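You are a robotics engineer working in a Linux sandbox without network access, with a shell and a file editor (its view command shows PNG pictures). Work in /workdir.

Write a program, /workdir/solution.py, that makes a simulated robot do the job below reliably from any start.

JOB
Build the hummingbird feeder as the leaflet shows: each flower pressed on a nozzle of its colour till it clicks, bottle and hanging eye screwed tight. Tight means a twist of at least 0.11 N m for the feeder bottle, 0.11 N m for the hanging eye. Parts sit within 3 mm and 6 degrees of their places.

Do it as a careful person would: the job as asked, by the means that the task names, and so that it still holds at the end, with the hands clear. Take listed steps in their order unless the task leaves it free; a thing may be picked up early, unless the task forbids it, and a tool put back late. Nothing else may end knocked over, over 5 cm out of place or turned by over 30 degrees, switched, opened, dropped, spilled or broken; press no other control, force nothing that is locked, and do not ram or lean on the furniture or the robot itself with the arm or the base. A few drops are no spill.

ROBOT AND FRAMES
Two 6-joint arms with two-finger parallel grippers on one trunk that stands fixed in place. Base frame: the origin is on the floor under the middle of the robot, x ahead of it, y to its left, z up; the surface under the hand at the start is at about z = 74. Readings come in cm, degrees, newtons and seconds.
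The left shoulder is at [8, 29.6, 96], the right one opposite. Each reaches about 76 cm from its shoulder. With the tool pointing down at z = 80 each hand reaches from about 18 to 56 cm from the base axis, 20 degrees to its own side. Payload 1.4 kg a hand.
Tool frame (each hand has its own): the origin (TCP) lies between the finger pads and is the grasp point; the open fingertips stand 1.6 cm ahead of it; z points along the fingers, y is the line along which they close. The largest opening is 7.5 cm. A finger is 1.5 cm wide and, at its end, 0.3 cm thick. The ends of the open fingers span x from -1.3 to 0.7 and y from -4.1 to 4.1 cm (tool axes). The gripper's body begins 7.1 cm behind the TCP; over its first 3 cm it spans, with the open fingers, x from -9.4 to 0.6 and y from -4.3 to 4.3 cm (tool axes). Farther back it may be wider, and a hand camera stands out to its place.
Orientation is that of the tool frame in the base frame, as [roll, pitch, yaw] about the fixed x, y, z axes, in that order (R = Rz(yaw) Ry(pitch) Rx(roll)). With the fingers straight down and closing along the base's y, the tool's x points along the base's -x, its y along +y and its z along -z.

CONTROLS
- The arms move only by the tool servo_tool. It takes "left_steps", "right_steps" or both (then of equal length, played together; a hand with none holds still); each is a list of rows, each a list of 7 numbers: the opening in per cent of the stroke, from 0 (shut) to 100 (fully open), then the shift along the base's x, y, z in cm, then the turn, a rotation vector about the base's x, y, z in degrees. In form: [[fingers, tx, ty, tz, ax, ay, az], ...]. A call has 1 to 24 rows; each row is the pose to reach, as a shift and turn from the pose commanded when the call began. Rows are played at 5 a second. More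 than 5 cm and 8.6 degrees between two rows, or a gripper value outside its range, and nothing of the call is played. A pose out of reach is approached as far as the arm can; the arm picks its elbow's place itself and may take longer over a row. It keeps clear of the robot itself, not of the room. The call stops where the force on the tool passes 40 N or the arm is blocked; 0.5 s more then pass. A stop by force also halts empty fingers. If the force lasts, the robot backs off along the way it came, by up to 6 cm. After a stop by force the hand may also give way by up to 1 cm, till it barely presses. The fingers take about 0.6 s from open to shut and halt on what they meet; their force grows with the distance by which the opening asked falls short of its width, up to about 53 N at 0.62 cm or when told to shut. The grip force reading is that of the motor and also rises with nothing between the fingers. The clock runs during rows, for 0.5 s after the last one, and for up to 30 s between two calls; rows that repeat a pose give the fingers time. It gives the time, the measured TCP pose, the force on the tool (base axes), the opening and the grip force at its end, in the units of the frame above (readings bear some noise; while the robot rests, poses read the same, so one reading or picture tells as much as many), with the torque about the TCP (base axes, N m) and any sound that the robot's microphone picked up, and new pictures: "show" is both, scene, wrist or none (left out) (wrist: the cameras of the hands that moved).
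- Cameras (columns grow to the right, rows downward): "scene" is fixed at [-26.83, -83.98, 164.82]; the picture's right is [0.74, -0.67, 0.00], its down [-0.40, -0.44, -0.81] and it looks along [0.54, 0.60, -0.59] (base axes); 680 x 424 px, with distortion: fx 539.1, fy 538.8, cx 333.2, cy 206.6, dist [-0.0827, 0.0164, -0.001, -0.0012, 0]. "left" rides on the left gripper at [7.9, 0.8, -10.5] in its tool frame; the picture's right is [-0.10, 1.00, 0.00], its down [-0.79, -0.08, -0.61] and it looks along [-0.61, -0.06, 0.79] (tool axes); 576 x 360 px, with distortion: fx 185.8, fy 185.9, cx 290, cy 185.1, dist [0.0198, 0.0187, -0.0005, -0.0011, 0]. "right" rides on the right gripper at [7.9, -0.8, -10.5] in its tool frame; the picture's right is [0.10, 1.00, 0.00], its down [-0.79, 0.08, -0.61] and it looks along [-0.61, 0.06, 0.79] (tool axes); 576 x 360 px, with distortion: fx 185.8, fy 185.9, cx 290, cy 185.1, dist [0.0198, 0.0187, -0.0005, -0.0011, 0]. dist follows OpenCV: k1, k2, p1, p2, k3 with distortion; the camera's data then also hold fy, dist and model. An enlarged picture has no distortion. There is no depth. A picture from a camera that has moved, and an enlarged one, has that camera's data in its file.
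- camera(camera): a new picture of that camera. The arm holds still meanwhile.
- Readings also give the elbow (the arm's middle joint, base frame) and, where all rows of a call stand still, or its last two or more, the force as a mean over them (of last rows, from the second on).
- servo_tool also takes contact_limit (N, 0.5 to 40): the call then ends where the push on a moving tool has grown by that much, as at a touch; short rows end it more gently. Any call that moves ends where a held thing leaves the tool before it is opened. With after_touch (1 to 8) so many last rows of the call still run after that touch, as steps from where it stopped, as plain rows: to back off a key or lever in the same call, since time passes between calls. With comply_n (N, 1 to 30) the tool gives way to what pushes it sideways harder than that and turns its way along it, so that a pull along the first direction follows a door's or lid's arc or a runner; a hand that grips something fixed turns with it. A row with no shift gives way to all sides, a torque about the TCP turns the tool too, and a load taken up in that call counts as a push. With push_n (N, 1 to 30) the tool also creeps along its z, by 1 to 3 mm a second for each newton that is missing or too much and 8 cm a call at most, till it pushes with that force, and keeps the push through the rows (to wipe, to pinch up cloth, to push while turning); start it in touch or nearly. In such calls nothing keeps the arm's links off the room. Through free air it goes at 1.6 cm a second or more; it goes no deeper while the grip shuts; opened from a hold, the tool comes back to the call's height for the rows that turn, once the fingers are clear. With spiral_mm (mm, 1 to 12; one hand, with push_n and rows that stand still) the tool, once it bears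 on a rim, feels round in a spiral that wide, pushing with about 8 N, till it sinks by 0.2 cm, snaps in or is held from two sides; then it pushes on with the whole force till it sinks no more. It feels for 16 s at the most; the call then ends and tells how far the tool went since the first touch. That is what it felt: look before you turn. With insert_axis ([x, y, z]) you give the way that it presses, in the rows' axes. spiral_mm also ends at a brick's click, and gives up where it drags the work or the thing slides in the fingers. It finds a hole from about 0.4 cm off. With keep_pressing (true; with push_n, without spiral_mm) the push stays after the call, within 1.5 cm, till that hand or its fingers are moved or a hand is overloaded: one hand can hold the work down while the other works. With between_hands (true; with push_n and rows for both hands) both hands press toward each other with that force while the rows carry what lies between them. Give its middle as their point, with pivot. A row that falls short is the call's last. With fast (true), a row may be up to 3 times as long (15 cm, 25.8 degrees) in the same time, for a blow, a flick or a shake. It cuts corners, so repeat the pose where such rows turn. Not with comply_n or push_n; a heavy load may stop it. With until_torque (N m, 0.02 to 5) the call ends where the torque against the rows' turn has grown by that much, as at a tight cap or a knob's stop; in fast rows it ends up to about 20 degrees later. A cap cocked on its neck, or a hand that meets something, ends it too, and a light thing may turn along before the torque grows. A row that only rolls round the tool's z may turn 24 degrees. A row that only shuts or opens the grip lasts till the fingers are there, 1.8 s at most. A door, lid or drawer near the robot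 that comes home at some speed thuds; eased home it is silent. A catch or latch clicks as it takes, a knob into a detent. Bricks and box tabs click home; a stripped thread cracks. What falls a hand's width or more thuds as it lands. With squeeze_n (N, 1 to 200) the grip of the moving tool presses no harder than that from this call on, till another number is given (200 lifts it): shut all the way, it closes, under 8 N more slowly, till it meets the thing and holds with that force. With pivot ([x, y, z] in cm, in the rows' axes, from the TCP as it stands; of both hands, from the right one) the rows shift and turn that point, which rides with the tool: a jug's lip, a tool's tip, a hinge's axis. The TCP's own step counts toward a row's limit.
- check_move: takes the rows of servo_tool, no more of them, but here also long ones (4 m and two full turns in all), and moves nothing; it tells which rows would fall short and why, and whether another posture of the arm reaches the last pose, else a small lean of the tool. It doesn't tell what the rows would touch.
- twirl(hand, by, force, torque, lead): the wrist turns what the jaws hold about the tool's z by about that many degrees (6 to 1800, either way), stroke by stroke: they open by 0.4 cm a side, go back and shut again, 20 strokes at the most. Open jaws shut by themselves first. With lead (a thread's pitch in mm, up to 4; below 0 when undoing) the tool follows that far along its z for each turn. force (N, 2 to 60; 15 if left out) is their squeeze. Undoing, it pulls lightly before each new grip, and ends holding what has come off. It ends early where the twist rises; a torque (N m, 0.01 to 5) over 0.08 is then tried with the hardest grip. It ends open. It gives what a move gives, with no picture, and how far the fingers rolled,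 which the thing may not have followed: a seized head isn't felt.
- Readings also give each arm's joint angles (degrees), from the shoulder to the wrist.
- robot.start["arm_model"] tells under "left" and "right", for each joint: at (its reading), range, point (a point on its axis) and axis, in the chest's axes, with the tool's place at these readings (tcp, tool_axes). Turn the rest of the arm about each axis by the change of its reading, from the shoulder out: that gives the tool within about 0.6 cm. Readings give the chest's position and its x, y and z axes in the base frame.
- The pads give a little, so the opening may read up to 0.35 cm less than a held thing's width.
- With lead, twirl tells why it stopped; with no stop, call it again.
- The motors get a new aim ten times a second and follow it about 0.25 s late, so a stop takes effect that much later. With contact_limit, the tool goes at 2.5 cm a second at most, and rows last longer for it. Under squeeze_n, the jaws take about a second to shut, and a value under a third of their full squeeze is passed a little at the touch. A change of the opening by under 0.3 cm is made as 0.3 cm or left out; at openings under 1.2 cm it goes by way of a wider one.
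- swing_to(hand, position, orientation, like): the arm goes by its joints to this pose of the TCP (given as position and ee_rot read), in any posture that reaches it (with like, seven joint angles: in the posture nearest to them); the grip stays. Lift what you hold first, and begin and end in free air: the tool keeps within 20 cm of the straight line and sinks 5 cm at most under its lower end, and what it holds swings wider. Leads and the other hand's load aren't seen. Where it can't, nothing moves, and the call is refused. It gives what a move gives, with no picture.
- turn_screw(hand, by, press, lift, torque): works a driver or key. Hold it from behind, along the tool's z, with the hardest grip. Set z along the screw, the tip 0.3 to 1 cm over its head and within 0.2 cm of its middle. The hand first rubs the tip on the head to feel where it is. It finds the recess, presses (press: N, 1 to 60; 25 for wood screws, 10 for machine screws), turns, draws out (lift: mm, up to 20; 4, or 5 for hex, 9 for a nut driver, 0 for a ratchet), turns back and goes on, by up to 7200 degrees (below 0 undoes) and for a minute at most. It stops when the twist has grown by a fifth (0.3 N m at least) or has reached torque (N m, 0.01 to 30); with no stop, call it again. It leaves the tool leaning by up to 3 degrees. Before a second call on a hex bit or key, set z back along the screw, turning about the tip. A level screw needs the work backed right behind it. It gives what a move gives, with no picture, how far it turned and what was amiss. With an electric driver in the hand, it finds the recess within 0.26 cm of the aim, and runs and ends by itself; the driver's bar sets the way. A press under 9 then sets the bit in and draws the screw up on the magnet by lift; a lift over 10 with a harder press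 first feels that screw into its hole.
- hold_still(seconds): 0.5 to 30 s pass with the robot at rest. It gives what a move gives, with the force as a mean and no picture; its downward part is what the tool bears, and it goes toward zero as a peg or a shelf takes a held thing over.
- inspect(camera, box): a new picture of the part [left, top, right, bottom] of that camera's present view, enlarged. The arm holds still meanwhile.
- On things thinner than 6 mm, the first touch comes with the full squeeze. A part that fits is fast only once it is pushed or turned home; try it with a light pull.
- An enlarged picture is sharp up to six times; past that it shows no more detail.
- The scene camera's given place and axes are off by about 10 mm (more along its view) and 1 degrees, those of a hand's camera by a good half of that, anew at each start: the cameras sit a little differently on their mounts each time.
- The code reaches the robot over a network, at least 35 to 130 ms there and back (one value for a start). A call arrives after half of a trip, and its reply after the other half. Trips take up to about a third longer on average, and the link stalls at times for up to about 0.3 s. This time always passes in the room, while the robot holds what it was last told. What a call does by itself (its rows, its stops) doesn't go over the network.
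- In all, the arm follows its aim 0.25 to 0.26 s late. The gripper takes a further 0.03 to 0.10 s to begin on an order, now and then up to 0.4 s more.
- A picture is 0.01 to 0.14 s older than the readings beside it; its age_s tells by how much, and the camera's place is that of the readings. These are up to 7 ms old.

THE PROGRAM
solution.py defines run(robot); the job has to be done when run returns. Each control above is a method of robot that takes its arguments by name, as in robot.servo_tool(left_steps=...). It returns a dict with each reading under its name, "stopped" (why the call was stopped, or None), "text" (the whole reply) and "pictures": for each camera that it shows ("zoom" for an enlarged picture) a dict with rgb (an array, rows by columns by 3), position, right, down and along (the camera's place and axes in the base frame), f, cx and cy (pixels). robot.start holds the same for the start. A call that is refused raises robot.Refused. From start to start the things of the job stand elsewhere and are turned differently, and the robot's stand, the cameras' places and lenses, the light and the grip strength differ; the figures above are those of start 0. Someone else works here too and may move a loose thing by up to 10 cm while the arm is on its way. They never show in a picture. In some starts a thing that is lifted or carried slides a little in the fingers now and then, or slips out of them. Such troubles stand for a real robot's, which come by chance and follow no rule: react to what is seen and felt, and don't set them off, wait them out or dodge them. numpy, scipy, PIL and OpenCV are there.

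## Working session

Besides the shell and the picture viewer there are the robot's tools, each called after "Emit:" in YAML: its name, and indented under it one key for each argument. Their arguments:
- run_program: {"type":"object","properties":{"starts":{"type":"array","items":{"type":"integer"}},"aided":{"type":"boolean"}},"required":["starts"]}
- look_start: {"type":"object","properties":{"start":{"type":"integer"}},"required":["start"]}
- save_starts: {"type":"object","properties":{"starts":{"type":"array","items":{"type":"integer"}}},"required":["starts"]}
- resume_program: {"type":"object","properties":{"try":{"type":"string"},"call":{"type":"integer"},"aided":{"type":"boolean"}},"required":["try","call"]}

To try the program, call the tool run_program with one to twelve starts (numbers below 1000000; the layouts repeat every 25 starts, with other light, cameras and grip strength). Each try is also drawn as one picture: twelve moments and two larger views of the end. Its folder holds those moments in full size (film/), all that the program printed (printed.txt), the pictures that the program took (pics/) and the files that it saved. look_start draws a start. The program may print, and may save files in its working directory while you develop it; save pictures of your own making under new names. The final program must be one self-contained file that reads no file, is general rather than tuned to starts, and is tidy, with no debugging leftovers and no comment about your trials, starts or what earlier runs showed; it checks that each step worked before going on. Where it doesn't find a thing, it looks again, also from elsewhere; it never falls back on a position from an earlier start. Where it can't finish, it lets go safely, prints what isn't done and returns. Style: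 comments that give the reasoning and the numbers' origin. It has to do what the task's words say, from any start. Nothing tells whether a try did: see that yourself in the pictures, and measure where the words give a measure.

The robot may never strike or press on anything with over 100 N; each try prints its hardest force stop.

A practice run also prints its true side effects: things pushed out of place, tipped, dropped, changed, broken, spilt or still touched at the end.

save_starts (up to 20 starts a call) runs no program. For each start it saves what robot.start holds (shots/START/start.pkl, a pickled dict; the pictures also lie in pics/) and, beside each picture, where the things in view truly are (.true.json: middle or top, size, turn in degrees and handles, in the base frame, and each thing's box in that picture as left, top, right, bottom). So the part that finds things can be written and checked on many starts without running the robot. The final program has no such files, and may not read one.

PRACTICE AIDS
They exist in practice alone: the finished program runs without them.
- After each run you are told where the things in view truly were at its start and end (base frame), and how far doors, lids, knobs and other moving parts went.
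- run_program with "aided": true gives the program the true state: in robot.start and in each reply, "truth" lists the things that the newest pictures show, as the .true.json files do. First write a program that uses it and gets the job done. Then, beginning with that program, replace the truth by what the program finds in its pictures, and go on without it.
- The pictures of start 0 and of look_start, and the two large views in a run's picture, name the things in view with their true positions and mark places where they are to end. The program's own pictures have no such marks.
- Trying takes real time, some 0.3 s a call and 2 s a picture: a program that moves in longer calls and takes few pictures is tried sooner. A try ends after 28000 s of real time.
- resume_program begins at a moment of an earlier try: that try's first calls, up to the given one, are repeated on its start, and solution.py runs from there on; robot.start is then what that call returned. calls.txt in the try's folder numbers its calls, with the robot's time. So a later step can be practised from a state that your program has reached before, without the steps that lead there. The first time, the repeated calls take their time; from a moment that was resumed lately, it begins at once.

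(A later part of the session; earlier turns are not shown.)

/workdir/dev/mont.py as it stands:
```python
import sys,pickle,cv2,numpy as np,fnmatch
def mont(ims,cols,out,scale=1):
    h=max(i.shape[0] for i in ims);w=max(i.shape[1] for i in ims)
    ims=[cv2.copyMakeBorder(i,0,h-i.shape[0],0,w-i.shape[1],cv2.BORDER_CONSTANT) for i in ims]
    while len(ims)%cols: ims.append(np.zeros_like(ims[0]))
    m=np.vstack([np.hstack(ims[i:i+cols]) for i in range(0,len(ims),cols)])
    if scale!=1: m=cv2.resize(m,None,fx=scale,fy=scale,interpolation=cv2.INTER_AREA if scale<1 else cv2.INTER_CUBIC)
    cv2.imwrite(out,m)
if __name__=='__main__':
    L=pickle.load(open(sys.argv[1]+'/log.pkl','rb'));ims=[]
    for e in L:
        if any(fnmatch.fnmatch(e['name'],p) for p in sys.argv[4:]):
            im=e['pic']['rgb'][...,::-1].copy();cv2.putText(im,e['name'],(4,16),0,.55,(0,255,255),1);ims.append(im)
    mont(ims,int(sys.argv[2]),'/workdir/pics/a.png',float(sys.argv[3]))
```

```bash
cd /workdir; cat src/50_arm.py src/60_bench.py
```

```text
# -------------------------------------------------------------------- arms

FULL_GAP = 7.5
# What may be wrong in an arm's readings, as (usual value, deviation): the joints' zeros, the
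# seat of its foot, the seat of the gripper, sag under its own weight, and a rest that changes
# with the posture. Together they make the 2 to 6 degrees that the readings are said to be off.
ARM_ERRORS = np.array([(0, 2.2)] * 6
                      + [(0, .8), (0, .8), (0, .6), (-.4, 1), (-1.3, 1), (0, 1)]
                      + [(.1, .15), (0, .15), (-.35, .15), (0, .5), (-.3, .5), (0, .5)]
                      + [(.3, .4), (.3, .4), (.5, .6), (.4, .5)]
                      + [(0, .1)] * 3 + [(0, .25)] * 3)


class Arm:
    """One arm: where its tool truly is, and moves that allow for the joints' friction.

    A joint comes to rest behind its command by `slack` (half of its dead band) in the way it
    last moved, and by `bias` whichever way it moved. Both are added to every command.
    """

    def __init__(self, robot, beliefs, side):
        self.robot, self.beliefs, self.side = robot, beliefs, side
        self.own = beliefs.add(ARM_ERRORS[:, 1], ARM_ERRORS[:, 0])
        self.foot = pose(arm_foot(side) - 6 * UP)
        self.slack, self.bias, self.way = np.array([.27, .8, .55, .35, .35, .45]), np.zeros(6), np.zeros(6)
        self.q, self.opening, self.held = None, FULL_GAP, None
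        self.read(robot.start)
        self.command = self.q
        mount = inverse(forward(side, self.q)) @ picture_pose(robot.start['pictures'][side])
        self.camera = Camera(beliefs, side, self, mount, 0.5, 0.6)

    def read(self, reply):
        turn = Rotation.from_euler('xyz', reply[self.side + '_ee_rot'], degrees=True).as_matrix()
        q = joints_for(self.side, pose(reply[self.side + '_position'], turn))
        if self.q is not None:
            keep = np.exp(-length(q - self.q) / 30)
            self.beliefs.fade(self.own[22:], keep, (1 - keep ** 2) * np.diag(ARM_ERRORS[22:, 1] ** 2))
        self.q, self.gap, self.reply = q, reply[self.side + '_finger_gap'], reply
        return reply

    def numbers(self):
        return self.own

    def pose(self, x=None, q=None):
        """The true pose of the tool at the joint readings q."""
        errors, q = (self.beliefs.x if x is None else x)[self.own], self.q if q is None else q
        places, tool = skeleton(self.side, q)
        levers = (apply(tool, [-4, 0, -9.5]) - places) @ rz(q[0]) / 30
        q = q + errors[:6] + np.r_[0, errors[18:22] * [*levers[:3, 0], -levers[3, 1]], 0]
        T = self.foot @ pose(errors[6:9], rot(errors[9:12])) @ inverse(self.foot) @ forward(self.side, q)
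        return nudged(T @ pose(errors[12:15], rot(errors[15:18])), errors[22:])

    @property
    def place(self):
        return self.pose()[:3, 3]

    def joints(self, T, rounds=2):
        """The joint readings at which the tool truly has the pose T."""
        q = joints_for(self.side, T)
        for _ in range(rounds):
            q = joints_for(self.side, T @ inverse(self.pose(q=q)) @ forward(self.side, q))
        return q

    def bearing(self, point):
        return heading(point[:2] - self.foot[:2, 3])

    def distance(self, point):
        return length(point[..., :2] - self.foot[:2, 3])

    def bodies(self, with_links):
        solids = [(finger_solids(self.gap) + [PALM], self.pose())]
        if with_links:
            T = self.pose()
            chain = [self.foot[:3, 3] - 3 * UP, *skeleton(self.side, self.q)[0], apply(T, [-4.4, 0, -10])]
            links = [rod(a, b, 4.5) for a, b in zip(chain, chain[1:])]
            solids.append((links + [rod(apply(T, [0, 0, -12]), apply(T, CAMERA_PLACE), 1.8)], np.eye(4)))
        return solids

    def send(self, poses, **options):
        """Play commanded poses as rows, in as many calls as it takes; returns the last reply."""
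        for first in range(0, len(poses), 24):
            start, batch = forward(self.side, self.command), poses[first:first + 24]
            rows = [[100 * self.opening / FULL_GAP, *change_between(start, T).tolist()] for T in batch]
            reply = self.read(self.robot.servo_tool(**{self.side + '_steps': rows}, **options))
            self.command = joints_for(self.side, batch[-1])
            if reply['stopped'] or 'out of reach' in reply['text']:
                self.lose_track()
                break
        return reply

    def lose_track(self):
        """After a call that moved the command by itself, take it to be where the arm is."""
        self.command, self.way = self.q + self.bias, np.zeros(6)

    def follow(self, path, pace=3.5, **options):
        """Go through the joint readings in `path`, at most `pace` cm and 7 degrees a row."""
        poses, command, here = [], self.command, self.q
        moved = np.zeros(6, bool)
        for q in path:
            way = np.where(np.abs(q - here) > 0.1, np.sign(q - here), self.way)
            moved = (np.abs(q - here) > 0.5) | moved & (way == self.way)
            aim = np.clip(q + self.bias + way * self.slack, JOINT_LOW - 3, JOINT_HIGH + 1)
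            poses += self.rows_between(command, aim, pace)
            command, here, self.way = aim, q, way
        reply = self.send(poses + poses[-1:], **options)
        if self.way.any() and not options:
            self.bias = np.clip(self.bias + 0.6 * moved * (here - self.q), -1.5, 1.5)
        return reply

    def rows_between(self, a, b, pace):
        count = 1
        while True:
            poses = [forward(self.side, q) for q in np.linspace(a, b, count + 1)]
            steps = np.array([change_between(A, B) for A, B in zip(poses, poses[1:])])
            excess = max(length(steps[:, :3]).max() / pace, length(steps[:, 3:]).max() / 7)
            if excess <= 1:
                return poses[1:]
            count = int(count * excess) + 1

    def line(self, T, start=None):
        """Joint readings along the straight way to T."""
        start = self.pose() if start is None else start
        change = change_between(start, T)
        count = int(1 + max(length(change[:3]) / 2, length(change[3:]) / 10))
        return [self.joints(nudged(start, change * (k + 1) / count)) for k in range(count)]

    def slide(self, T, pace=1.0, **options):
        return self.follow(self.line(T), pace, **options)

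    def settle(self, T, onward, tolerance=0.12):
        """Come to T with every joint's slack taken up in the way it must move next, along `onward`."""
        for _ in range(4):
            q = self.joints(T)
            way = np.where(self.joints(shifted(T, onward)) >= q, 1, -1)
            self.follow([q - 0.7 * way, q], 1.5)
            miss = self.place - T[:3, 3]
            if length(np.cross(miss, unit(onward))) < tolerance and length(miss) < 2.5 * tolerance:
                break

    def grip(self, opening, **options):
        self.opening = float(np.clip(opening, 0, FULL_GAP))
        return self.send([forward(self.side, self.command)] * 3, **options)

    def learn_slack(self):
        """Rock all joints by more than their dead band and see how far they stay behind."""
        middle, lags = self.command, []
        for way in (1, -1, 1, -1):
            self.send(self.rows_between(self.command, middle + way * np.array([2, 2, -2, 2, -2, 2]), 1.5))
            lags.append(self.command - self.q)
        self.slack = 0.25 * self.slack + 0.75 * np.abs(np.array([1, -1, 1, -1]) @ lags) / 4
        self.bias = np.mean(lags, 0)


# ------------------------------------------------- looking and finding room

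class Bench:
    """The robot at its table: what it believes, how it looks, and how it gets about."""

    def __init__(self, robot):
        self.robot, self.beliefs = robot, Beliefs()
        self.left, self.right = self.arms = [Arm(robot, self.beliefs, side) for side in SIDE]
        self.scene = Camera(self.beliefs, 'scene', None, picture_pose(robot.start['pictures']['scene']), 1.2, 1.0)
        self.lenses = {camera.name: View(robot.start['pictures'][camera.name], camera)
                       for camera in (self.scene, self.left.camera, self.right.camera)}
        parts = [BASIN, COVER, HOOD, BOTTLE, CUP, EYE] + [YELLOW_FLOWER] * 3 + [WHITE_FLOWER] * 3
        self.things = [Thing(self.beliefs, part) for part in parts]
        self.basin, self.cover, self.hood, self.bottle, self.cup, self.eye, *self.flowers = self.things
        self.strangers = []

    def other(self, arm):
        return self.right if arm is self.left else self.left

    def lens(self, camera):
        """The camera's plain view as it would be now, for working out what it would show."""
        view = self.lenses[camera.name]
        view.T = camera.pose()
        return view

    def picture(self, camera, points=None):
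        """A new picture, enlarged to the given points if there are any."""
        if points is None:
            return View(self.robot.camera(camera=camera.name)['pictures'][camera.name], camera)
        lens = self.lens(camera)
        pixels = np.clip(lens.pixels(points), 0, lens.size)
        # Beyond 6 times, or 32 pixels to the cm, there is no more detail than the shapes have.
        least = max(1 / 6, lens.scale(np.mean(points, 0)) / 32)
        half = lens.size / 2 * np.clip(((np.ptp(pixels, axis=0) + 12) / lens.size).max(), least, 1)
        middle = np.clip((pixels.min(0) + pixels.max(0)) / 2, half, lens.size - half)
        box = np.r_[middle - half, middle + half].astype(int).tolist()
        return View(self.robot.inspect(camera=camera.name, box=box)['pictures']['zoom'], camera)

    def bodies(self, camera, without=()):
        """All that may stand before or behind a thing in that camera's pictures."""
        bodies = [(thing.part.solids, thing.pose()) for thing in self.things if thing.known and thing not in without]
        for arm in self.arms:
            bodies += arm.bodies(with_links=arm is not camera.parent)
        return bodies + [([PLATFORM], np.eye(4))]

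    def match(self, view, thing):
        """Fit a thing's outline in a view, within what is believed of both."""
        view.T = view.camera.pose()
        effect, doubt = self.beliefs.doubt(thing, view.camera, thing.about)
        # No single picture is trusted beyond 0.2 mm and a sixth of a pixel, or 0.3 % in depth.
        ray = thing.middle - view.place
        doubt[:3, :3] += np.eye(3) * (0.02 + 0.16 / view.scale(thing.middle)) ** 2 + np.outer(ray, ray) * 0.003 ** 2
        doubt[3:, 3:] += np.eye(3) * 0.2 ** 2
        return effect, Fit(view, thing.part.solids, thing.about, thing.pose(), doubt, self.bodies(view.camera, [thing]))

    def measure(self, view, thing, least=0.55):
        """Learn from a thing's outline in a view; false if it is not there."""
        effect, fit = self.match(view, thing)
        if fit.quality < least or fit.surprise > 4.5:
            return False
        self.beliefs.learn(effect, fit)
        return True

    def measure_all(self, view, things):
        """Measure those things that the view takes in, large ones first; returns those seen."""
        things = [t for t in things if t.known and view.shows(view.pixels(t.middle), -3 * view.scale(t.middle))]
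        things.sort(key=lambda t: -t.part.radius * view.scale(t.middle))
        return [thing for thing in things if self.measure(view, thing)]

    def look(self, camera, *things):
        """Measure things in one picture enlarged to them; true if all were seen."""
        view = self.picture(camera, np.vstack([apply(t.pose(), t.part.skin) for t in things]))
        return all([self.measure(view, thing) for thing in things])

    def find_fingers(self, arm):
        """The camera sits up to a cm off its given place: fit it to the fingers that it sees."""
        hand = Node(self.beliefs, arm, np.eye(4), np.zeros(6))
        seen = 0
        for opening in (FULL_GAP, 2.5):
            arm.grip(opening)
            view = self.picture(arm.camera, apply(arm.pose(), grid([-3, 1.5], [-opening / 2 - 2.5, opening / 2 + 2.5], [-2, 2])))
            effect, doubt = self.beliefs.doubt(hand, arm.camera, hand.about)
            doubt += np.diag([0.02] * 3 + [0.1] * 3) ** 2
            fit = Fit(view, finger_solids(arm.gap), hand.about, arm.pose(), doubt, [([PALM], arm.pose())])
            if fit.quality > 0.55:
                self.beliefs.learn(effect, fit)
                seen += 1
        return seen == 2

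    def obstacles(self, arm, ignore=()):
        """(pose inverse, bulk cylinders) of all that this arm and its load must not touch."""
        found = [(inverse(t.pose()), t.part.bulk) for t in self.things
                 if t.known and t not in ignore and arm not in t.carriers()]
        return found + [(inverse(pose([x, y, TABLE_Z])), np.array([(r, 0, h)])) for x, y, r, h in self.strangers]

    def load(self, arm):
        """Points on all that the arm carries, in its tool frame."""
        back = inverse(arm.pose())
        return np.vstack([np.zeros((0, 3))] + [apply(back @ t.pose(), t.part.skin) for t in self.things if arm in t.carriers()])

    def room(self, arm, T, obstacles, gap, load=np.zeros((0, 3)), fingers=True):
        """The least distance of hand, forearm and load from table, platform and obstacles."""
        tips = np.vstack([finger_points(gap), load]) if fingers else load
        elbow, pitch = skeleton(arm.side, joints_for(arm.side, T))[0][1:3]
        points = np.vstack([apply(T, HAND_BALLS[:, :3]), np.linspace(elbow, pitch, 7), apply(T, tips)])
        radii = np.r_[HAND_BALLS[:, 3], np.full(7, 4.0), np.zeros(len(tips))]
        plate = np.maximum(PLATFORM.corners.min(0) - points, points - PLATFORM.corners.max(0))
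        gaps = np.minimum(points[:, 2] - TABLE_Z, length(np.maximum(plate, 0)) - 0.5)
        return min((gaps - radii).min(), distance_to(obstacles, points, radii))

    def travel(self, arm, T, wanted=2.0):
        """Go to T by the lowest way that keeps `wanted` cm of room, or as much as its ends have."""
        obstacles, load = self.obstacles(arm), self.load(arm)
        start, goal = arm.pose(), arm.joints(T)

        def room(q):
            return self.room(arm, arm.pose(q=q), obstacles, arm.opening, load)

        def detours(T, q):
            inward = rz(arm.bearing(T[:3, 3]))[:, 0] * min(1, (arm.distance(T[:3, 3]) - 22) / 25)
            for cost, (up, back) in enumerate(((0, 0), (3, 0), (6, 3), (10, 7), (5, 14), (15, 14), (20, 24), (10, 28))):
                via = arm.joints(shifted(T, up * UP - back * inward)) if cost else q
                if not cost or leeway(via) > 1:
                    yield cost, via

        rooms = room(arm.q), room(goal)
        best, best_lack = None, np.inf
        ways = itertools.product(detours(start, arm.q), detours(T, goal))
        for (_, a), (_, b) in sorted(ways, key=lambda way: way[0][0] + way[1][0]):
            lack = 0
            for q0, q1 in ((a, b), (arm.q, a), (b, goal)):
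                for q in np.linspace(q0, q1, int(2 + np.abs(q1 - q0).max() / 2.5))[1:]:
                    # Near either end, the need grows from the room that this end has.
                    away = [0.3 * length(arm.pose(q=q)[:3, 3] - end[:3, 3]) for end in (start, T)]
                    lack = max(lack, min(wanted, rooms[0] + away[0] - 0.3, rooms[1] + away[1] - 0.3) - room(q))
                    if lack >= best_lack:
                        break
            if lack < best_lack:
                best, best_lack = [a, b, goal], lack
            if best_lack <= 0:
                break
        if best_lack > 1.2:
            raise Trouble(f'no free way for the {arm.side} hand')
        reply = arm.follow(best)
        if reply['stopped'] or length(arm.place - T[:3, 3]) > 2:
            raise Trouble(f'the {arm.side} hand was stopped on its way')

    def park(self, arm):
        """Out to the side, clear of the other arm and of the scene camera's view."""
        T = pose([16, 55 * SIDE[arm.side], 99], hand_axes(70 * SIDE[arm.side]))
        if length(arm.place - T[:3, 3]) > 3:
            self.travel(arm, T)

    def take_turn(self, arm):
        """Only one arm at a time works over the table."""
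        self.park(self.other(arm))


def distance_to(obstacles, points, radii=0.0):
    least = np.inf
    for back, bulk in obstacles:
        local = apply(back, points)
        out = length(local[:, :2])[:, None] - bulk[:, 0]
        over = np.maximum(bulk[:, 1] - local[:, 2:], local[:, 2:] - bulk[:, 2])
        gaps = np.hypot(np.maximum(out, 0), np.maximum(over, 0)) + np.minimum(np.maximum(out, over), 0)
        least = min(least, (gaps.min(1) - radii).min())
    return least
```

```bash
cd /workdir; cat src/70_handling.py; cat dev/mk dev/harness.py dev/xl.py dev/x1.py dev/x2.py dev/x3.py
```

```text
# ------------------------------------------------------ picking and placing

# The middle of the pads' tips in the tool frame.
PAD_TIP = np.array([-0.15, 0, 1.52])
CARRY_FORCE = 20
TILTS = (0, 10, -10, 20, -20, 30, -30, 38, 44, 48, 52)
# Where an upright part is taken: height on its axis, width there, how far the tips go past.
GRIPS = {BASIN: (4.4, 3.18, 1.3), COVER: (1.3, 4.5, .65), HOOD: (2.85, 2.7, .65), CUP: (1.3, 4.4, .8),
         YELLOW_FLOWER: (1.78, 3.11, .8), WHITE_FLOWER: (1.78, 3.11, .8), BOTTLE: (9.7, 5.6, 1.3), EYE: (2.69, 1.0, .9)}


class Grasp:
    """Fingers `width` apart along `across`, their tips `depth` past `point`, tilted about `across`."""

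    def __init__(self, point, across, width, depth, tilt, cost=0.0):
        down = unit(-UP + across * across[2])
        R = rot(-tilt * across) @ np.c_[np.cross(across, down), across, down]
        self.T = pose(point - R @ (PAD_TIP - depth * UP), R)
        self.point, self.width, self.cost = point, width, cost + angle_between(R[:, 2], -UP)
        self.opening = min(FULL_GAP, width + 1.5)


def grasps(thing, tilts=TILTS):
    """The ways to take a thing as it stands or lies."""
    T, part = thing.pose(), thing.part
    axis = T[:3, 2]
    height, width, depth = GRIPS[part]
    if axis[2] > 0.9:
        # A flower sits firmly with one petal on one pad and two on the other; the eye by its flats.
        step = {72: 36, 180: 180}.get(part.period, 15)
        holds = [(apply(T, height * UP), rz(heading(T[:3, 0]) + a)[:, 0], width, depth, 0) for a in range(0, 360, step)]
    else:
        level = unit(np.cross(UP, axis))
        if part is BOTTLE:
            holds = [(apply(T, 8.5 * UP), rot(axis * lean) @ level, 5.6, .9, 0) for lean in range(-30, 31, 10)]
        else:
            holds = [(apply(T, .55 * UP), level, 2.4, .6, 0)]
        holds += [(point, -across, *rest) for point, across, *rest in holds]
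    return [Grasp(point, across, width, depth, tilt, cost) for point, across, width, depth, cost in holds for tilt in tilts]


def backed_off(T, rise):
    """The tool drawn back, half along its fingers and half upwards, until it is `rise` higher."""
    way = UP - T[:3, 2] * (T[2, 2] < -0.5)
    return shifted(T, way * rise / way[2])


class Handling(Bench):

    def rank(self, arm, options, rise, gap, ignore, load=np.zeros((0, 3)), above=backed_off):
        """The best of (cost, tool pose, anything) options that the arm reaches with room to spare,
        there and `rise` above; as (cost, tool pose, anything), or None."""
        reachable = []
        for cost, T, extra in options:
            if leeway(joints_for(arm.side, T)) > -6:
                spare = min(leeway(arm.joints(U, 1)) for U in (T, above(T, rise)))
                if spare > 2:
                    q = arm.joints(T, 1)
                    reachable.append((cost + 0.04 * abs(q[5]) + 0.05 * abs(q[4]) + 1.5 * max(0, 8 - spare), T, extra))
        others, all_of_them = self.obstacles(arm, ignore), self.obstacles(arm)
        best = None
        for cost, T, extra in sorted(reachable, key=lambda option: option[0]):
            if best is not None and cost >= best[0]:
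                break
            # The fingers are meant to come close to the table and to the things in `ignore`.
            body = min(self.room(arm, U, all_of_them, gap, fingers=False) for U in (T, above(T, rise)))
            tips = distance_to(others, apply(T, np.vstack([finger_points(gap), load])))
            cost += 15 * max(0, 1.2 - body) + 15 * max(0, 0.8 - tips)
            if body > 0.35 and tips > 0.15 and (best is None or cost < best[0]):
                best = cost, T, extra
        return best

    def plan_grasp(self, arm, thing, **limits):
        options = [(g.cost, g.T, g) for g in grasps(thing, **limits)]
        return self.rank(arm, options, self.rise(thing), options[0][2].opening, self.family(thing))

    def family(self, thing):
        """A thing with all that it rests on and all that rests on those."""
        root = [t for t in [thing] + thing.carriers() if isinstance(t, Thing)][-1]
        return [t for t in self.things if t is root or t.known and root in t.carriers()]

    @staticmethod
    def rise(thing):
        """How far above its grasp the hand waits and looks: the tips then clear the thing by a cm."""
        return 4.7 if thing.part is BOTTLE and thing.pose()[2, 2] < 0.9 else 3.2

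    def pick(self, arm, thing, force=CARRY_FORCE, **limits):
        self.take_turn(arm)
        rise = self.rise(thing)
        for attempt in range(4):
            plan = self.plan_grasp(arm, thing, **limits)
            if plan is None:
                raise Trouble(f'no grasp for the {thing.name}')
            grasp = plan[2]
            hover = backed_off(grasp.T, rise)
            change = change_between(arm.pose(), hover)
            if attempt and length(change[:3]) < 1 and length(change[3:]) < 8:
                break
            arm.opening = grasp.opening
            self.travel(arm, hover)
            if not self.look(arm.camera, thing):
                raise Trouble(f'the {thing.name} is not where it was')
        arm.settle(hover, grasp.T[:3, 3] - hover[:3, 3])
        arm.slide(grasp.T)
        arm.grip(0, squeeze_n=force)
        if abs(arm.gap - grasp.width + 0.1) > 0.45:
            raise Trouble(f'the fingers closed to {arm.gap} cm on the {thing.name}')
        # Closing centres the thing between the pads; it may have turned a little about their line.
        held = inverse(arm.pose()) @ thing.pose()
        held[1, 3] -= apply(inverse(arm.pose()), grasp.point)[1]
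        thing.put(arm, held, [.15, .08, .15, 1, 2, 3])
        arm.held = thing
        arm.slide(hover, 1.5)
        if not self.look(arm.camera, thing):
            raise Trouble(f'the {thing.name} is not in the hand')

    def holding_pose(self, thing, T):
        """The tool pose that gives the held thing the pose T."""
        return T @ inverse(thing.local())

    def plan_placing(self, arm, seat, rise, ignore=(), spins=range(0, 360, 10)):
        thing = arm.held
        options = [(0, self.holding_pose(thing, seat @ pose(R=rz(spin))), spin) for spin in spins]
        plan = self.rank(arm, options, rise, arm.gap + 1.2, ignore, self.load(arm), lambda T, rise: shifted(T, rise * UP))
        if plan is None:
            raise Trouble(f'the {thing.name} cannot be brought to its place')
        return plan[2]

    def let_go(self, arm, parent, deviation):
        thing, arm.held = arm.held, None
        thing.put(parent, thing.pose() if parent is None else inverse(parent.pose()) @ thing.pose(), deviation)
        arm.grip(arm.gap + 1.2)
        return thing

    def set_down(self, arm, spot):
        """Stand the held thing upright on the table."""
        thing = arm.held
        seat = pose([*spot, TABLE_Z])
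        seat = seat @ pose(R=rz(self.plan_placing(arm, seat, 2)))
        self.travel(arm, self.holding_pose(thing, shifted(seat, 2 * UP)))
        self.look(arm.camera, thing)
        arm.settle(self.holding_pose(thing, shifted(seat, 1.2 * UP)), -UP, 0.3)
        arm.slide(self.holding_pose(thing, shifted(seat, -0.15 * UP)), 0.5)
        place = thing.place
        self.let_go(arm, None, np.zeros(6))
        thing.put(None, pose([*place[:2], TABLE_Z], seat[:3, :3]), on_table(0.3, 5))
        arm.slide(backed_off(arm.pose(), self.rise(thing)), 1.5)
        return self.look(arm.camera, thing)
#!/bin/bash
cd /workdir; cat src/*.py dev/harness.py dev/xl.py dev/$1 > solution.py; python3 -m pyflakes solution.py 2>/dev/null | grep -v "redefinition" ; python3 -c "import ast;ast.parse(open('solution.py').read())"


# ================= development harness (never part of the final program) =================
import pickle, time, os, traceback
np.set_printoptions(precision=2, suppress=True, linewidth=200)
PARTS={'basin':BASIN,'cover':COVER,'hood':HOOD,'bottle':BOTTLE,'cup':CUP,'eye':EYE}
def true_part(t):
    n=t['name'].split()[-1]
    if n=='flower': return WHITE_FLOWER if 'white' in t['name'] else YELLOW_FLOWER
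    return PARTS.get(n)
def true_pose(t):
    n=t['name'].split()[-1]
    R=rz(t['yaw']-(90 if n=='eye' else 18 if n=='flower' else 0))@ry(t['tilt'])
    return pose(np.array(t['centre'])-R@[0,0,t['size'][2]/2],R)
class Tap:
    def __init__(s,robot,n=0): s.r,s.start,s.n,s.truth,s.clock,s.last=robot,robot.start,n,robot.start.get('truth'),0,robot.start
    def __getattr__(s,name):
        if name.startswith('__') or name=='r': raise AttributeError(name)
        f=getattr(s.r,name)
        def call(**kw):
            t=time.time(); r=f(**kw); s.n+=1; STAT[name]=STAT.get(name,np.zeros(2))+[1,time.time()-t]
            if r.get('truth'): s.truth=r['truth']
            s.clock=r.get('clock',s.clock); s.last=r
            extra={k:v for k,v in r.items() if not k.startswith(('left_','right_','chest','clock','pictures','text','truth','stopped','taken')) and 'times; it' not in k and 'joints allow' not in k}
            if name=='servo_tool' and len(kw)>1 and VERBOSE[0]:
                h='left' if 'left_steps' in kw else 'right'; print(f'   [{s.n}]',{k:v for k,v in kw.items() if 'steps' not in k},'z',r[h+'_position'][2],'F',r[h+'_force'],'T',r[h+'_torque'],'gap',r[h+'_finger_gap'],r[h+'_finger_force'])
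            if r.get('stopped') or extra: print(f'   [{s.n}] {name}',r.get('stopped'),extra)
            return r
        return call
    def __getstate__(s): return dict(n=s.n)
STAT={}; SHOTS=[]; VERBOSE=[True]
def overlay(view,fits,label):
    k=2 if view.focal[0]<300 else 1
    im=cv2.resize(view.raw[...,::-1],None,fx=k,fy=k,interpolation=cv2.INTER_CUBIC)
    for U,ok in fits:
        for u,o in zip(U,ok): cv2.circle(im,(int(((u[0]+.5)*k-.5)*16),int(((u[1]+.5)*k-.5)*16)),14,(0,255,0) if o else (255,0,255),-1,cv2.LINE_AA,4)
    cv2.putText(im,label,(4,16),0,.55,(0,255,255),1); return im
def install(tap):
    os.makedirs('ov',exist_ok=True)
    v0=View.__init__; f0=Fit.__init__
    def vinit(s,picture,camera):
        v0(s,picture,camera); s.raw=picture['rgb']; s.picture=picture; s.n=tap.n; s.marks=[]
    def finit(s,view,solids,about,expected,doubt,others):
        t=time.time(); f0(s,view,solids,about,expected,doubt,others); STAT['fit']=STAT.get('fit',np.zeros(2))+[1,time.time()-t]
        name=next((p.name for p in (*PARTS.values(),YELLOW_FLOWER,WHITE_FLOWER) if p.solids is solids),'fingers')
        SHOTS.append(dict(n=view.n,cam=view.camera.name,C=view.T.copy(),pic=view.picture,name=name,expected=expected,doubt=doubt,T=s.T,quality=s.quality,count=s.count,about=about,others=[(next((p.name for p in (*PARTS.values(),YELLOW_FLOWER,WHITE_FLOWER) if p.solids is b),None) or [(type(k).__name__,k.colour,getattr(k,'corners',None),getattr(k,'profile',None),getattr(k,'T',None)) for k in b],T) for b,T in others]))
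        if s.count:
            o=s.outline()
            if len(o):
                U=view.pixels(apply(s.T,o.local)); E,w=o.edges(U,2.); view.marks.append((U,(length(E-U)<s.tolerance*1.3)&(w>.3)))
                cv2.imwrite(f'ov/{view.n:04d}.jpg',overlay(view,view.marks,f'{view.n} {view.camera.name}'))
        if VERBOSE[0] and s.count: print(f'      fit[{view.n}] {view.camera.name} {name} n{s.count} q{s.quality:.2f} s{s.surprise:.1f} d{s.change} sd{np.sqrt(np.diag(doubt))[:3]} -> {np.sqrt(np.diag(s.covariance))[:3]}')
    View.__init__=vinit; Fit.__init__=finit
def seed(job,tap,noise=.7):
    """start from the truth, blurred"""
    rng=np.random.default_rng(0); free=[t for t in job.things if not t.known]
    for t in tap.truth:
        part=true_part(t)
        if part is None:
            if 'dish' in t['name'] and not job.strangers: job.strangers.append((*t['centre'][:2],t['size'][0]/2,4.5))
            continue
        if any(k.part is part and k.known and length(k.middle-t['centre'])<3.5 for k in job.things): continue
        th=next((k for k in free if k.part is part),None)
        if th: free.remove(th); th.put(None,shifted(true_pose(t),np.r_[rng.normal(size=2)*noise,0]),on_table(1.,6) if part is not EYE else [1,1,.05,2,2,6])
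def compare(job,tap):
    for t in tap.truth:
        part=true_part(t); c=[k for k in job.things if k.part is part and k.known]
        if c:
            k=min(c,key=lambda k:length(k.middle-t['centre'])); print('   ',k.name,'true',t['centre'],t['yaw'],t['tilt'],'err',k.middle-t['centre'],'axis',round(angle_between(k.pose()[:3,2],true_pose(t)[:3,2]),1))
def show_truth(tap,*names):
    print('   truth:','; '.join(f"{t['name']} {t['centre']} y{t['yaw']} t{t['tilt']}" for t in tap.truth or [] if any(n in t['name'] for n in names)))
def snap(job,tap,label,camera=None,points=None):
    v=job.picture(camera or job.scene,points); cv2.imwrite(f'ov/{v.n:04d}.jpg',overlay(v,[],f'{v.n} {label}')); return v
def freeze(job):
    for v in job.lenses.values(): v.rgb=v.tints=v.raw=None
    for a in job.arms: a.reply={k:v for k,v in a.reply.items() if k!='pictures'}
def state_of(job):
    def ref(o): return None if o is None else ('arm',o.side) if isinstance(o,Arm) else ('thing',job.things.index(o))
    def plain(o): return {k:v for k,v in vars(o).items() if k in('q','opening','slack','bias','way','command','gap','T','own')}
    return dict(x=job.beliefs.x,P=job.beliefs.P,scene=job.scene.T,strangers=job.strangers,extra={k:v for k,v in vars(job).items() if isinstance(v,(int,float,bool,str,np.ndarray))},
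        arms=[(plain(a),a.camera.T,ref(a.held)) for a in job.arms],things=[(plain(t),ref(t.parent),{k:v for k,v in vars(t).items() if isinstance(v,(int,float,bool))}) for t in job.things])
def restore(job,S):
    def deref(r): return None if r is None else getattr(job,r[1]) if r[0]=='arm' else job.things[r[1]]
    job.beliefs.x,job.beliefs.P,job.scene.T,job.strangers=S['x'],S['P'],S['scene'],S['strangers']; vars(job).update(S['extra'])
    for a,(d,T,h) in zip(job.arms,S['arms']): vars(a).update(d); a.camera.T=T; a.held=deref(h)
    for t,(d,p,e) in zip(job.things,S['things']): vars(t).update(d); vars(t).update(e); t.parent=deref(p)
def checkpoint(job,tap,name):
    S=state_of(job); S['n']=tap.n; S['pictures']=job.first_pictures
    pickle.dump(S,open(f'cp_{name}.pkl','wb')); print(f'CHECKPOINT {name} call {tap.n} clock {tap.clock}')
def begin(robot,cls,resume=None):
    tap=Tap(robot); install(tap)
    if resume:
        S=pickle.load(open(resume,'rb')); tap.start=dict(robot.start); tap.start['pictures']=S['pictures']; tap.n=S['n']
        for side in SIDE:
            for k,v in (('_ee_rot',[180,0,180]),('_position',[30,20*SIDE[side],96]),('_finger_gap',7.5)): tap.start.setdefault(side+k,v)
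    job=cls(tap); job.first_pictures=tap.start['pictures']
    if resume: restore(job,S)
    return job,tap
def run(robot):
    import sys
    t=time.time(); out=sys.stdout; sys.stdout=open('log.txt','w',buffering=1); err=''
    try: experiment(robot)
    except Exception: err=traceback.format_exc()[-900:]; print(err)
    print('stat',{k:v.round().tolist() for k,v in STAT.items()},'real',round(time.time()-t))
    pickle.dump([k for k in SHOTS if k['count']],open('shots.pkl','wb'))
    sys.stdout=out; print(err or ''.join(open('log.txt').readlines()[-2:]))
def align(job,arm,host,seat,entry,ignore):
    thing=arm.held
    spin=job.plan_placing(arm,host.pose()@seat,entry+.8,ignore)
    at=lambda h: job.holding_pose(thing,host.pose()@shifted(seat,h*UP)@pose(R=rz(spin)))
    job.travel(arm,at(entry+1.5))
    job.measure_all(job.picture(arm.camera),job.family(host)+[thing])
    arm.settle(at(entry+.6),-UP)
    job.measure_all(job.picture(arm.camera),job.family(host)+[thing])
    rel=lambda: apply(inverse(host.pose()@seat),thing.place)
    print('rel',rel(),'tilt',angle_between(thing.pose()[:3,2],UP))
    if length(rel()[:2])>.1: arm.settle(at(entry+.6),-UP,.08); print('rel',rel())
    return at,rel
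def push(arm,n,rows=4,**kw):
    r=arm.send([forward(arm.side,arm.command)]*rows,push_n=n,**kw); arm.lose_track(); return r
def experiment(robot):
    job,tap=begin(robot,Bench)
    for arm in job.arms: job.park(arm)
    snap(job,tap,'scene'); seed(job,tap)
    for arm in job.arms:
        s=SIDE[arm.side]; job.take_turn(arm)
        def view_pose(bearing,r,z,tilt,roll=0): return pose(np.r_[arm.foot[:2,3],0]+rz(bearing)@[r,0,z],hand_axes(bearing,tilt)@rz(roll))
        job.travel(arm,view_pose(0,30,96,0)); arm.learn_slack(); print(arm.slack,arm.bias)
        print('fingers',job.find_fingers(arm),job.beliefs.x[arm.camera.own])
        for b,r,z,tilt in ((-35*s,36,97,15),(-5*s,38,97,20),(-25*s,42,88,10)):
            job.travel(arm,view_pose(b,r,z,tilt)); v=job.picture(arm.camera); seed(job,tap); job.measure_all(v,job.things)
    job.park(job.right)
    job.measure_all(job.picture(job.scene),job.things); compare(job,tap); checkpoint(job,tap,'cal')
def align(job,arm,host,seat,entry,ignore):
    thing=arm.held
    spin=job.plan_placing(arm,host.pose()@seat,entry+.8,ignore)
    at=lambda h: job.holding_pose(thing,host.pose()@shifted(seat,h*UP)@pose(R=rz(spin)))
    job.travel(arm,at(entry+1.5))
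    job.measure_all(job.picture(arm.camera),job.family(host)+[thing])
    arm.settle(at(entry+.6),-UP)
    job.measure_all(job.picture(arm.camera),job.family(host)+[thing])
    rel=lambda: apply(inverse(host.pose()@seat),thing.place)
    print('rel',rel(),'tilt',angle_between(thing.pose()[:3,2],UP))
    if length(rel()[:2])>.1: arm.settle(at(entry+.6),-UP,.08); print('rel',rel())
    return at,rel
def experiment(robot):
    job,tap=begin(robot,Handling,'/workdir/runs/009_start10/cp_cal.pkl')
    job.pick(job.right,job.basin); print('down',job.set_down(job.right,[30,-4])); show_truth(tap,'basin')
    arm=job.left
    job.pick(arm,job.cover); show_truth(tap,'cover')
    at,rel=align(job,arm,job.basin,pose(2.6*UP),2.85,[job.basin]); show_truth(tap,'cover','basin')
    arm.slide(at(-.6),.25,contact_limit=6); print('rel',rel())
    snap(job,tap,'on',arm.camera); show_truth(tap,'cover','basin')
    job.let_go(arm,job.basin,[.2,.2,.2,1,1,3]); arm.slide(backed_off(arm.pose(),4))
    job.measure_all(job.picture(arm.camera),[job.basin,job.cover]); show_truth(tap,'cover','basin'); print(job.cover.local())
    checkpoint(job,tap,'cover')
def experiment(robot):
    job,tap=begin(robot,Handling,'/workdir/runs/010_start10/cp_cover.pkl')
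    arm=job.left; job.cover.put(job.basin,pose([0,0,2.6],job.cover.local()[:3,:3]),[.15,.15,.05,.3,.3,2]); job.basin.unsettle(on_table(.3,0))
    fl=sorted([f for f in job.flowers if f.part is WHITE_FLOWER],key=lambda f:arm.distance(f.place))
    ks=sorted((1,3,5),key=lambda k:arm.distance(apply(job.cover.pose(),nozzle_place(k))))
    for i,(f,k) in enumerate(zip(fl[:2],ks)):
        job.pick(arm,f); show_truth(tap,'white')
        at,rel=align(job,arm,job.cover,pose(nozzle_place(k)),.9,[job.cover,job.basin])
        job.look(arm.camera,f); print('rel',rel()); show_truth(tap,'cover','white')
        arm.slide(at(-.3),.15,contact_limit=4); print('rel',rel())
        snap(job,tap,'on',arm.camera,apply(f.pose(),f.part.skin*1.6)); show_truth(tap,'cover','white')
        if i==0:
            for n in (8,15,22,30):
                r=push(arm,n); print('rel',rel()); snap(job,tap,f'push{n}',arm.camera,apply(f.pose(),f.part.skin*1.6)); show_truth(tap,'cover','white')
                if 'click' in r['text']: print(r['text']); break
            job.let_go(arm,job.cover,[.2,.2,.2,1,1,3]); arm.slide(backed_off(arm.pose(),3))
        else:
            job.let_go(arm,job.cover,[.2,.2,.2,1,1,3]); arm.slide(backed_off(arm.pose(),2))
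            job.basin.unsettle(on_table(.3,0)); job.measure_all(job.picture(arm.camera),job.family(f)); show_truth(tap,'cover','white')
            arm.grip(0); R=arm.pose()[:3,:3]; top=lambda h: pose(apply(f.pose(),(2+h)*UP)-R@PAD_TIP,R)
            arm.settle(top(.6),-UP); arm.slide(top(-2.5),.15); print(arm.reply['text'],apply(inverse(f.pose()),apply(arm.pose(),PAD_TIP)))
            snap(job,tap,'pressed',arm.camera); show_truth(tap,'cover','white')
            arm.slide(top(3))
        job.basin.unsettle(on_table(.3,0)); job.measure_all(job.picture(arm.camera),job.family(f)); show_truth(tap,'cover','white','basin'); print(f.local()[:3,3]-nozzle_place(k))
    checkpoint(job,tap,'flower')
```

```bash
cd /workdir; cat dev/core.py dev/ov; cat dev/dims.py | head -80; cat dev/d2.py
```

```text
import glob,pickle,sys,time
exec(''.join(open(f).read() for f in sorted(glob.glob('/workdir/src/*.py'))))
np.set_printoptions(precision=2,suppress=True,linewidth=200)
from mont import mont
ALL={p.name:p for p in (BASIN,COVER,HOOD,BOTTLE,CUP,EYE,YELLOW_FLOWER,WHITE_FLOWER)}
class Fixed:
    def __init__(s,T,name='x'): s.T,s.name=T,name
    def pose(s,x=None): return s.T
def view_of(pic,T=None):
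    v=View(pic,Fixed(picture_pose(pic) if T is None else T)); v.raw=pic['rgb']; return v
def others_of(sh):
    return [(ALL[b].solids if isinstance(b,str) else [Block(c,co) if k=='Block' else Lathe(c,pr,T2) for k,c,co,pr,T2 in b],T) for b,T in sh['others']]
def crop(view,fit,size=330,label='',span=None):
    c=apply(fit.T,fit.about); o=fit.outline(); U=view.pixels(apply(fit.T,o.local)); u=view.pixels(c)
    if len(o): u=(U.min(0)+U.max(0))/2; span=span or np.ptp(U,axis=0).max()*1.15+8
    k=size/(span or 60); M=np.array([[k,0,size/2-k*u[0]],[0,k,size/2-k*u[1]]]); im=cv2.warpAffine(view.raw[...,::-1],M,(size,size),flags=cv2.INTER_CUBIC)
    if len(o):
        E,w=o.edges(U,2.)
        for p,ok in zip(U@M[:,:2].T+M[:,2],(length(E-U)<fit.tolerance*1.3)&(w>.3)): cv2.circle(im,(int(p[0]*16),int(p[1]*16)),16,(0,255,0) if ok else (255,0,255),-1,cv2.LINE_AA,4)
    cv2.putText(im,label,(4,14),0,.45,(0,255,255),1); return im
#!/usr/bin/env python3
# ov RUN cols width call numbers or ranges...
import sys,glob,cv2,os
sys.path.insert(0,'/workdir/dev')
from mont import mont
run=sorted(glob.glob(f'/workdir/runs/{sys.argv[1]}*'))[-1];cols,w=int(sys.argv[2]),int(sys.argv[3]);ims=[]
fs=sorted(glob.glob(run+'/ov/*.jpg'))
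for a in sys.argv[4:]:
    lo,hi=map(int,(a+'-'+a).split('-')[:2])
    for f in fs:
        if lo<=int(os.path.basename(f)[:4])<=hi:
            im=cv2.imread(f);ims.append(cv2.resize(im,(w,int(w*.625)),interpolation=cv2.INTER_AREA))
print(len(ims),[os.path.basename(f)[:4] for f in fs][-60:] if not ims else '');mont(ims,cols,'/workdir/pics/a.png')
from core import *
from scipy.spatial import cKDTree
def fit_dims(make,p0,data,about,spin,rounds=7,sig=None):
    """data: (view,T,others,doubt)"""
    keys=list(p0);p=np.array(list(p0.values()),float);pi=p.copy();K=len(p);D=lambda p:type('D',(),dict(zip(keys,p)))
    sig=np.array([(sig or {}).get(k,.3) for k in keys]);Ts=[d[1] for d in data]
    for it in range(rounds):
        S=make(D(p));Sp=[make(D(p+1e-4*e)) for e in np.eye(K)];H=np.diag(1/sig**2);g=(p-pi)/sig**2;fits=[]
        for i,(v,T0,others,doubt) in enumerate(data):
            f=Fit(v,S,about,T0,doubt,others);fits.append(f)
            if f.quality<.35: continue
            o=f.outline();U=v.pixels(apply(f.T,o.local));E,w=o.edges(U,2+f.tolerance);r=((U-E)*o.normals).sum(1)
            org=apply(inverse(f.T),v.place);sp=4/v.scale(apply(f.T,S[0].middle));Jp=[]
            for S2 in Sp:
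                P=np.vstack([s.contours(org,sp)[0] for s in S2 if s.colour!=UNKNOWN]);d,j=cKDTree(P).query(o.local)
                Jp.append(np.where(d<1e-3,((v.pixels(apply(f.T,P[j]))-U)*o.normals).sum(1)/1e-4,0))
            Jp=np.array(Jp).T;Jx=np.c_[slopes(lambda c:f.misfit(o,E,c),f.change),o.outward]
            w=w*o.trust*.5/(1+(r/f.tolerance/1.5)**2)**2/f.tolerance**2
            pr=np.zeros((7,7));pr[:6,:6]=np.linalg.inv(doubt);pr[6,6]=1/.25**2
            A=Jx.T@(Jx*w[:,None])+pr;B=Jp.T@(Jx*w[:,None]);gx=Jx.T@(w*r)+pr@np.r_[f.change,0]
            H+=Jp.T@(Jp*w[:,None])-B@np.linalg.solve(A,B.T);g+=Jp.T@(w*r)-B@np.linalg.solve(A,gx)
        p=p-np.linalg.solve(H,g)
    print({k:round(float(x),3) for k,x in zip(keys,p)},'\n sd',np.sqrt(np.diag(np.linalg.inv(H))).round(3).tolist(),'\n q',np.array([f.quality for f in fits]));return fits
def old_views(name,colour=None):
    out=[]
    for n,c,pic,T in pickle.load(open('views.pkl','rb')):
        if n==name and (colour is None or c==colour):
            v=view_of({k:x for k,x in pic.items() if k not in('feat','soft')});ray=unit(T[:3,3]-v.place)
            d=np.diag([.3]*3+[1,1,6 if n in('flower','cover','eye') else .1])**2;d[:3,:3]+=np.outer(ray,ray)*.5;out.append((v,T,[],d))
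    return out
if __name__=='__main__':
    ims=[]
    for col in (YELLOW,WHITE):
        def make(d): return [cylinder(col,d.body,0,1.4),cylinder(ORANGE,d.knob,1.4,d.h)]+[cylinder(col,d.petal,-d.t,d.t,pose(rz(72*k)@[d.at,0,d.z0],rz(72*k)@ry(-57.3*d.lean))) for k in range(5)]
        data=old_views('flower',col);fits=fit_dims(make,dict(body=.93,knob=.37,h=1.85,petal=.72,t=.21,at=.93,z0=1.65,lean=.25),data,UP,True)
        ims+=[crop(d[0],f) for d,f in zip(data,fits)]
    mont(ims,4,'../pics/a.png')
from dims import *
ims=[]
def flower(col,d):
    arc=[(d.at+d.petal*np.cos(t),d.petal*np.sin(t),z) for t in np.radians(np.linspace(-81,81,9)) for z in (d.z0,d.z1)]+[(0,0,d.zc)]
    return [cylinder(col,d.body,0,d.zc),cylinder(ORANGE,d.knob,d.zc,d.h)]+[Block(col,np.array(arc)@rz(72*k).T) for k in range(5)]
for col in (YELLOW,WHITE):
    data=old_views('flower',col);fits=fit_dims(lambda d:flower(col,d),dict(body=.91,knob=.37,h=1.85,petal=.745,at=.9,z0=1.58,z1=2.04,zc=1.5),data,UP,True,sig=dict(z1=.02))
    ims+=[crop(d[0],f,240) for d,f in zip(data,fits)]
def basin(d):
    P=[(d.rr+d.a*np.cos(t),d.rz+d.a*np.sin(t)) for t in np.linspace(0,2*np.pi,9)]
    return [Lathe(RED,[(d.r,d.h),(d.ri,d.h),(d.rf,d.zf),(d.post,d.zf),(d.post,5.42),(0,5.42)]),Lathe(RED,P),Lathe(GROUND,[(4.8,0),(d.r-.01,d.h-.01)])]
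def cover(d):
    N=[(d.disc,0),(d.pin,0),(d.pin,d.pz),(d.pr,d.pt),(0,d.pt)]
    return [Lathe(RED,[(d.bore,0),(d.r,0),(d.r,d.t),(d.collar,d.t),(d.collar,d.h),(d.bore,d.h),(d.bore,0)]),*[Lathe((YELLOW,WHITE)[k%2],N,pose(rz(60*k)@[d.noz,0,d.dz])) for k in range(6)]]
def hood(d): return [Lathe(RED,[(0,1.8),(d.r,0),(d.r,d.t),(d.hub,d.hz),(d.hub,d.h),(0,d.h)])]
def cup(d): return [Lathe(GREEN,[(0,0),(d.r,0),(d.r,d.h),(d.ri,d.h),(d.ri,.3),(d.boss,.3),(d.boss,d.bh),(0,d.bh)])]
def bottle(d): return [cylinder(WHITE,d.cap,0,d.cz),cylinder(WHITE,d.stem,d.tz,16.6),Lathe(PINK,[(d.neck,d.cz),(d.r,d.z0),(d.r,d.z1),(d.tr,d.tz),(0,d.tz)])]
def eye(d): return [Lathe(WHITE,[(0,0),(d.nut,0),(d.nut,d.nz),(d.neck,d.kz),(0,d.kz)]),Lathe(WHITE,[(d.hole,-d.t),(d.r,-d.t),(d.r,d.t),(d.hole,d.t),(d.hole,-d.t)],pose([0,0,d.z],ry(90)))]
if __name__=='__main__':
  for name,make,p0,sig in (('basin',basin,dict(rr=8.42,a=.205,rz=1.22,r=6.33,h=2.6,ri=5.93,rf=4.5,zf=.3,post=1.59),dict(rr=.02)),
    ('cover',cover,dict(disc=1.13,pin=.4,pz=.65,pr=.25,pt=.87,bore=1.77,r=6.45,t=.28,collar=2.25,h=1.75,noz=4.795,dz=.39),dict(r=.01)),
    ('hood',hood,dict(r=6.2,t=.21,hub=1.35,hz=2.1,h=3.36),dict(r=.01)),('cup',cup,dict(r=2.2,h=1.97,ri=1.95,boss=.75,bh=1.97),dict(r=.01)),
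    ('bottle',bottle,dict(cap=2.2,cz=1.41,stem=.4,tz=11.98,neck=1.8,r=2.8,z0=3.19,z1=10.37,tr=1.19),{}),
    ('eye',eye,dict(nut=1.2,nz=1.09,neck=.88,kz=1.49,hole=.65,t=.49,r=1.3,z=2.69),{})):
    data=old_views(name);print(name);fits=fit_dims(make,p0,data,ALL[next(k for k in ALL if name in k)].middle,True,5,sig)
    best=sorted(range(len(data)),key=lambda i:-data[i][0].scale(data[i][1][:3,3]))
    ims+=[crop(data[i][0],fits[i],240) for i in (best[0],best[1],best[-1])]
  mont(ims[1:],6,'../pics/a.png')
```

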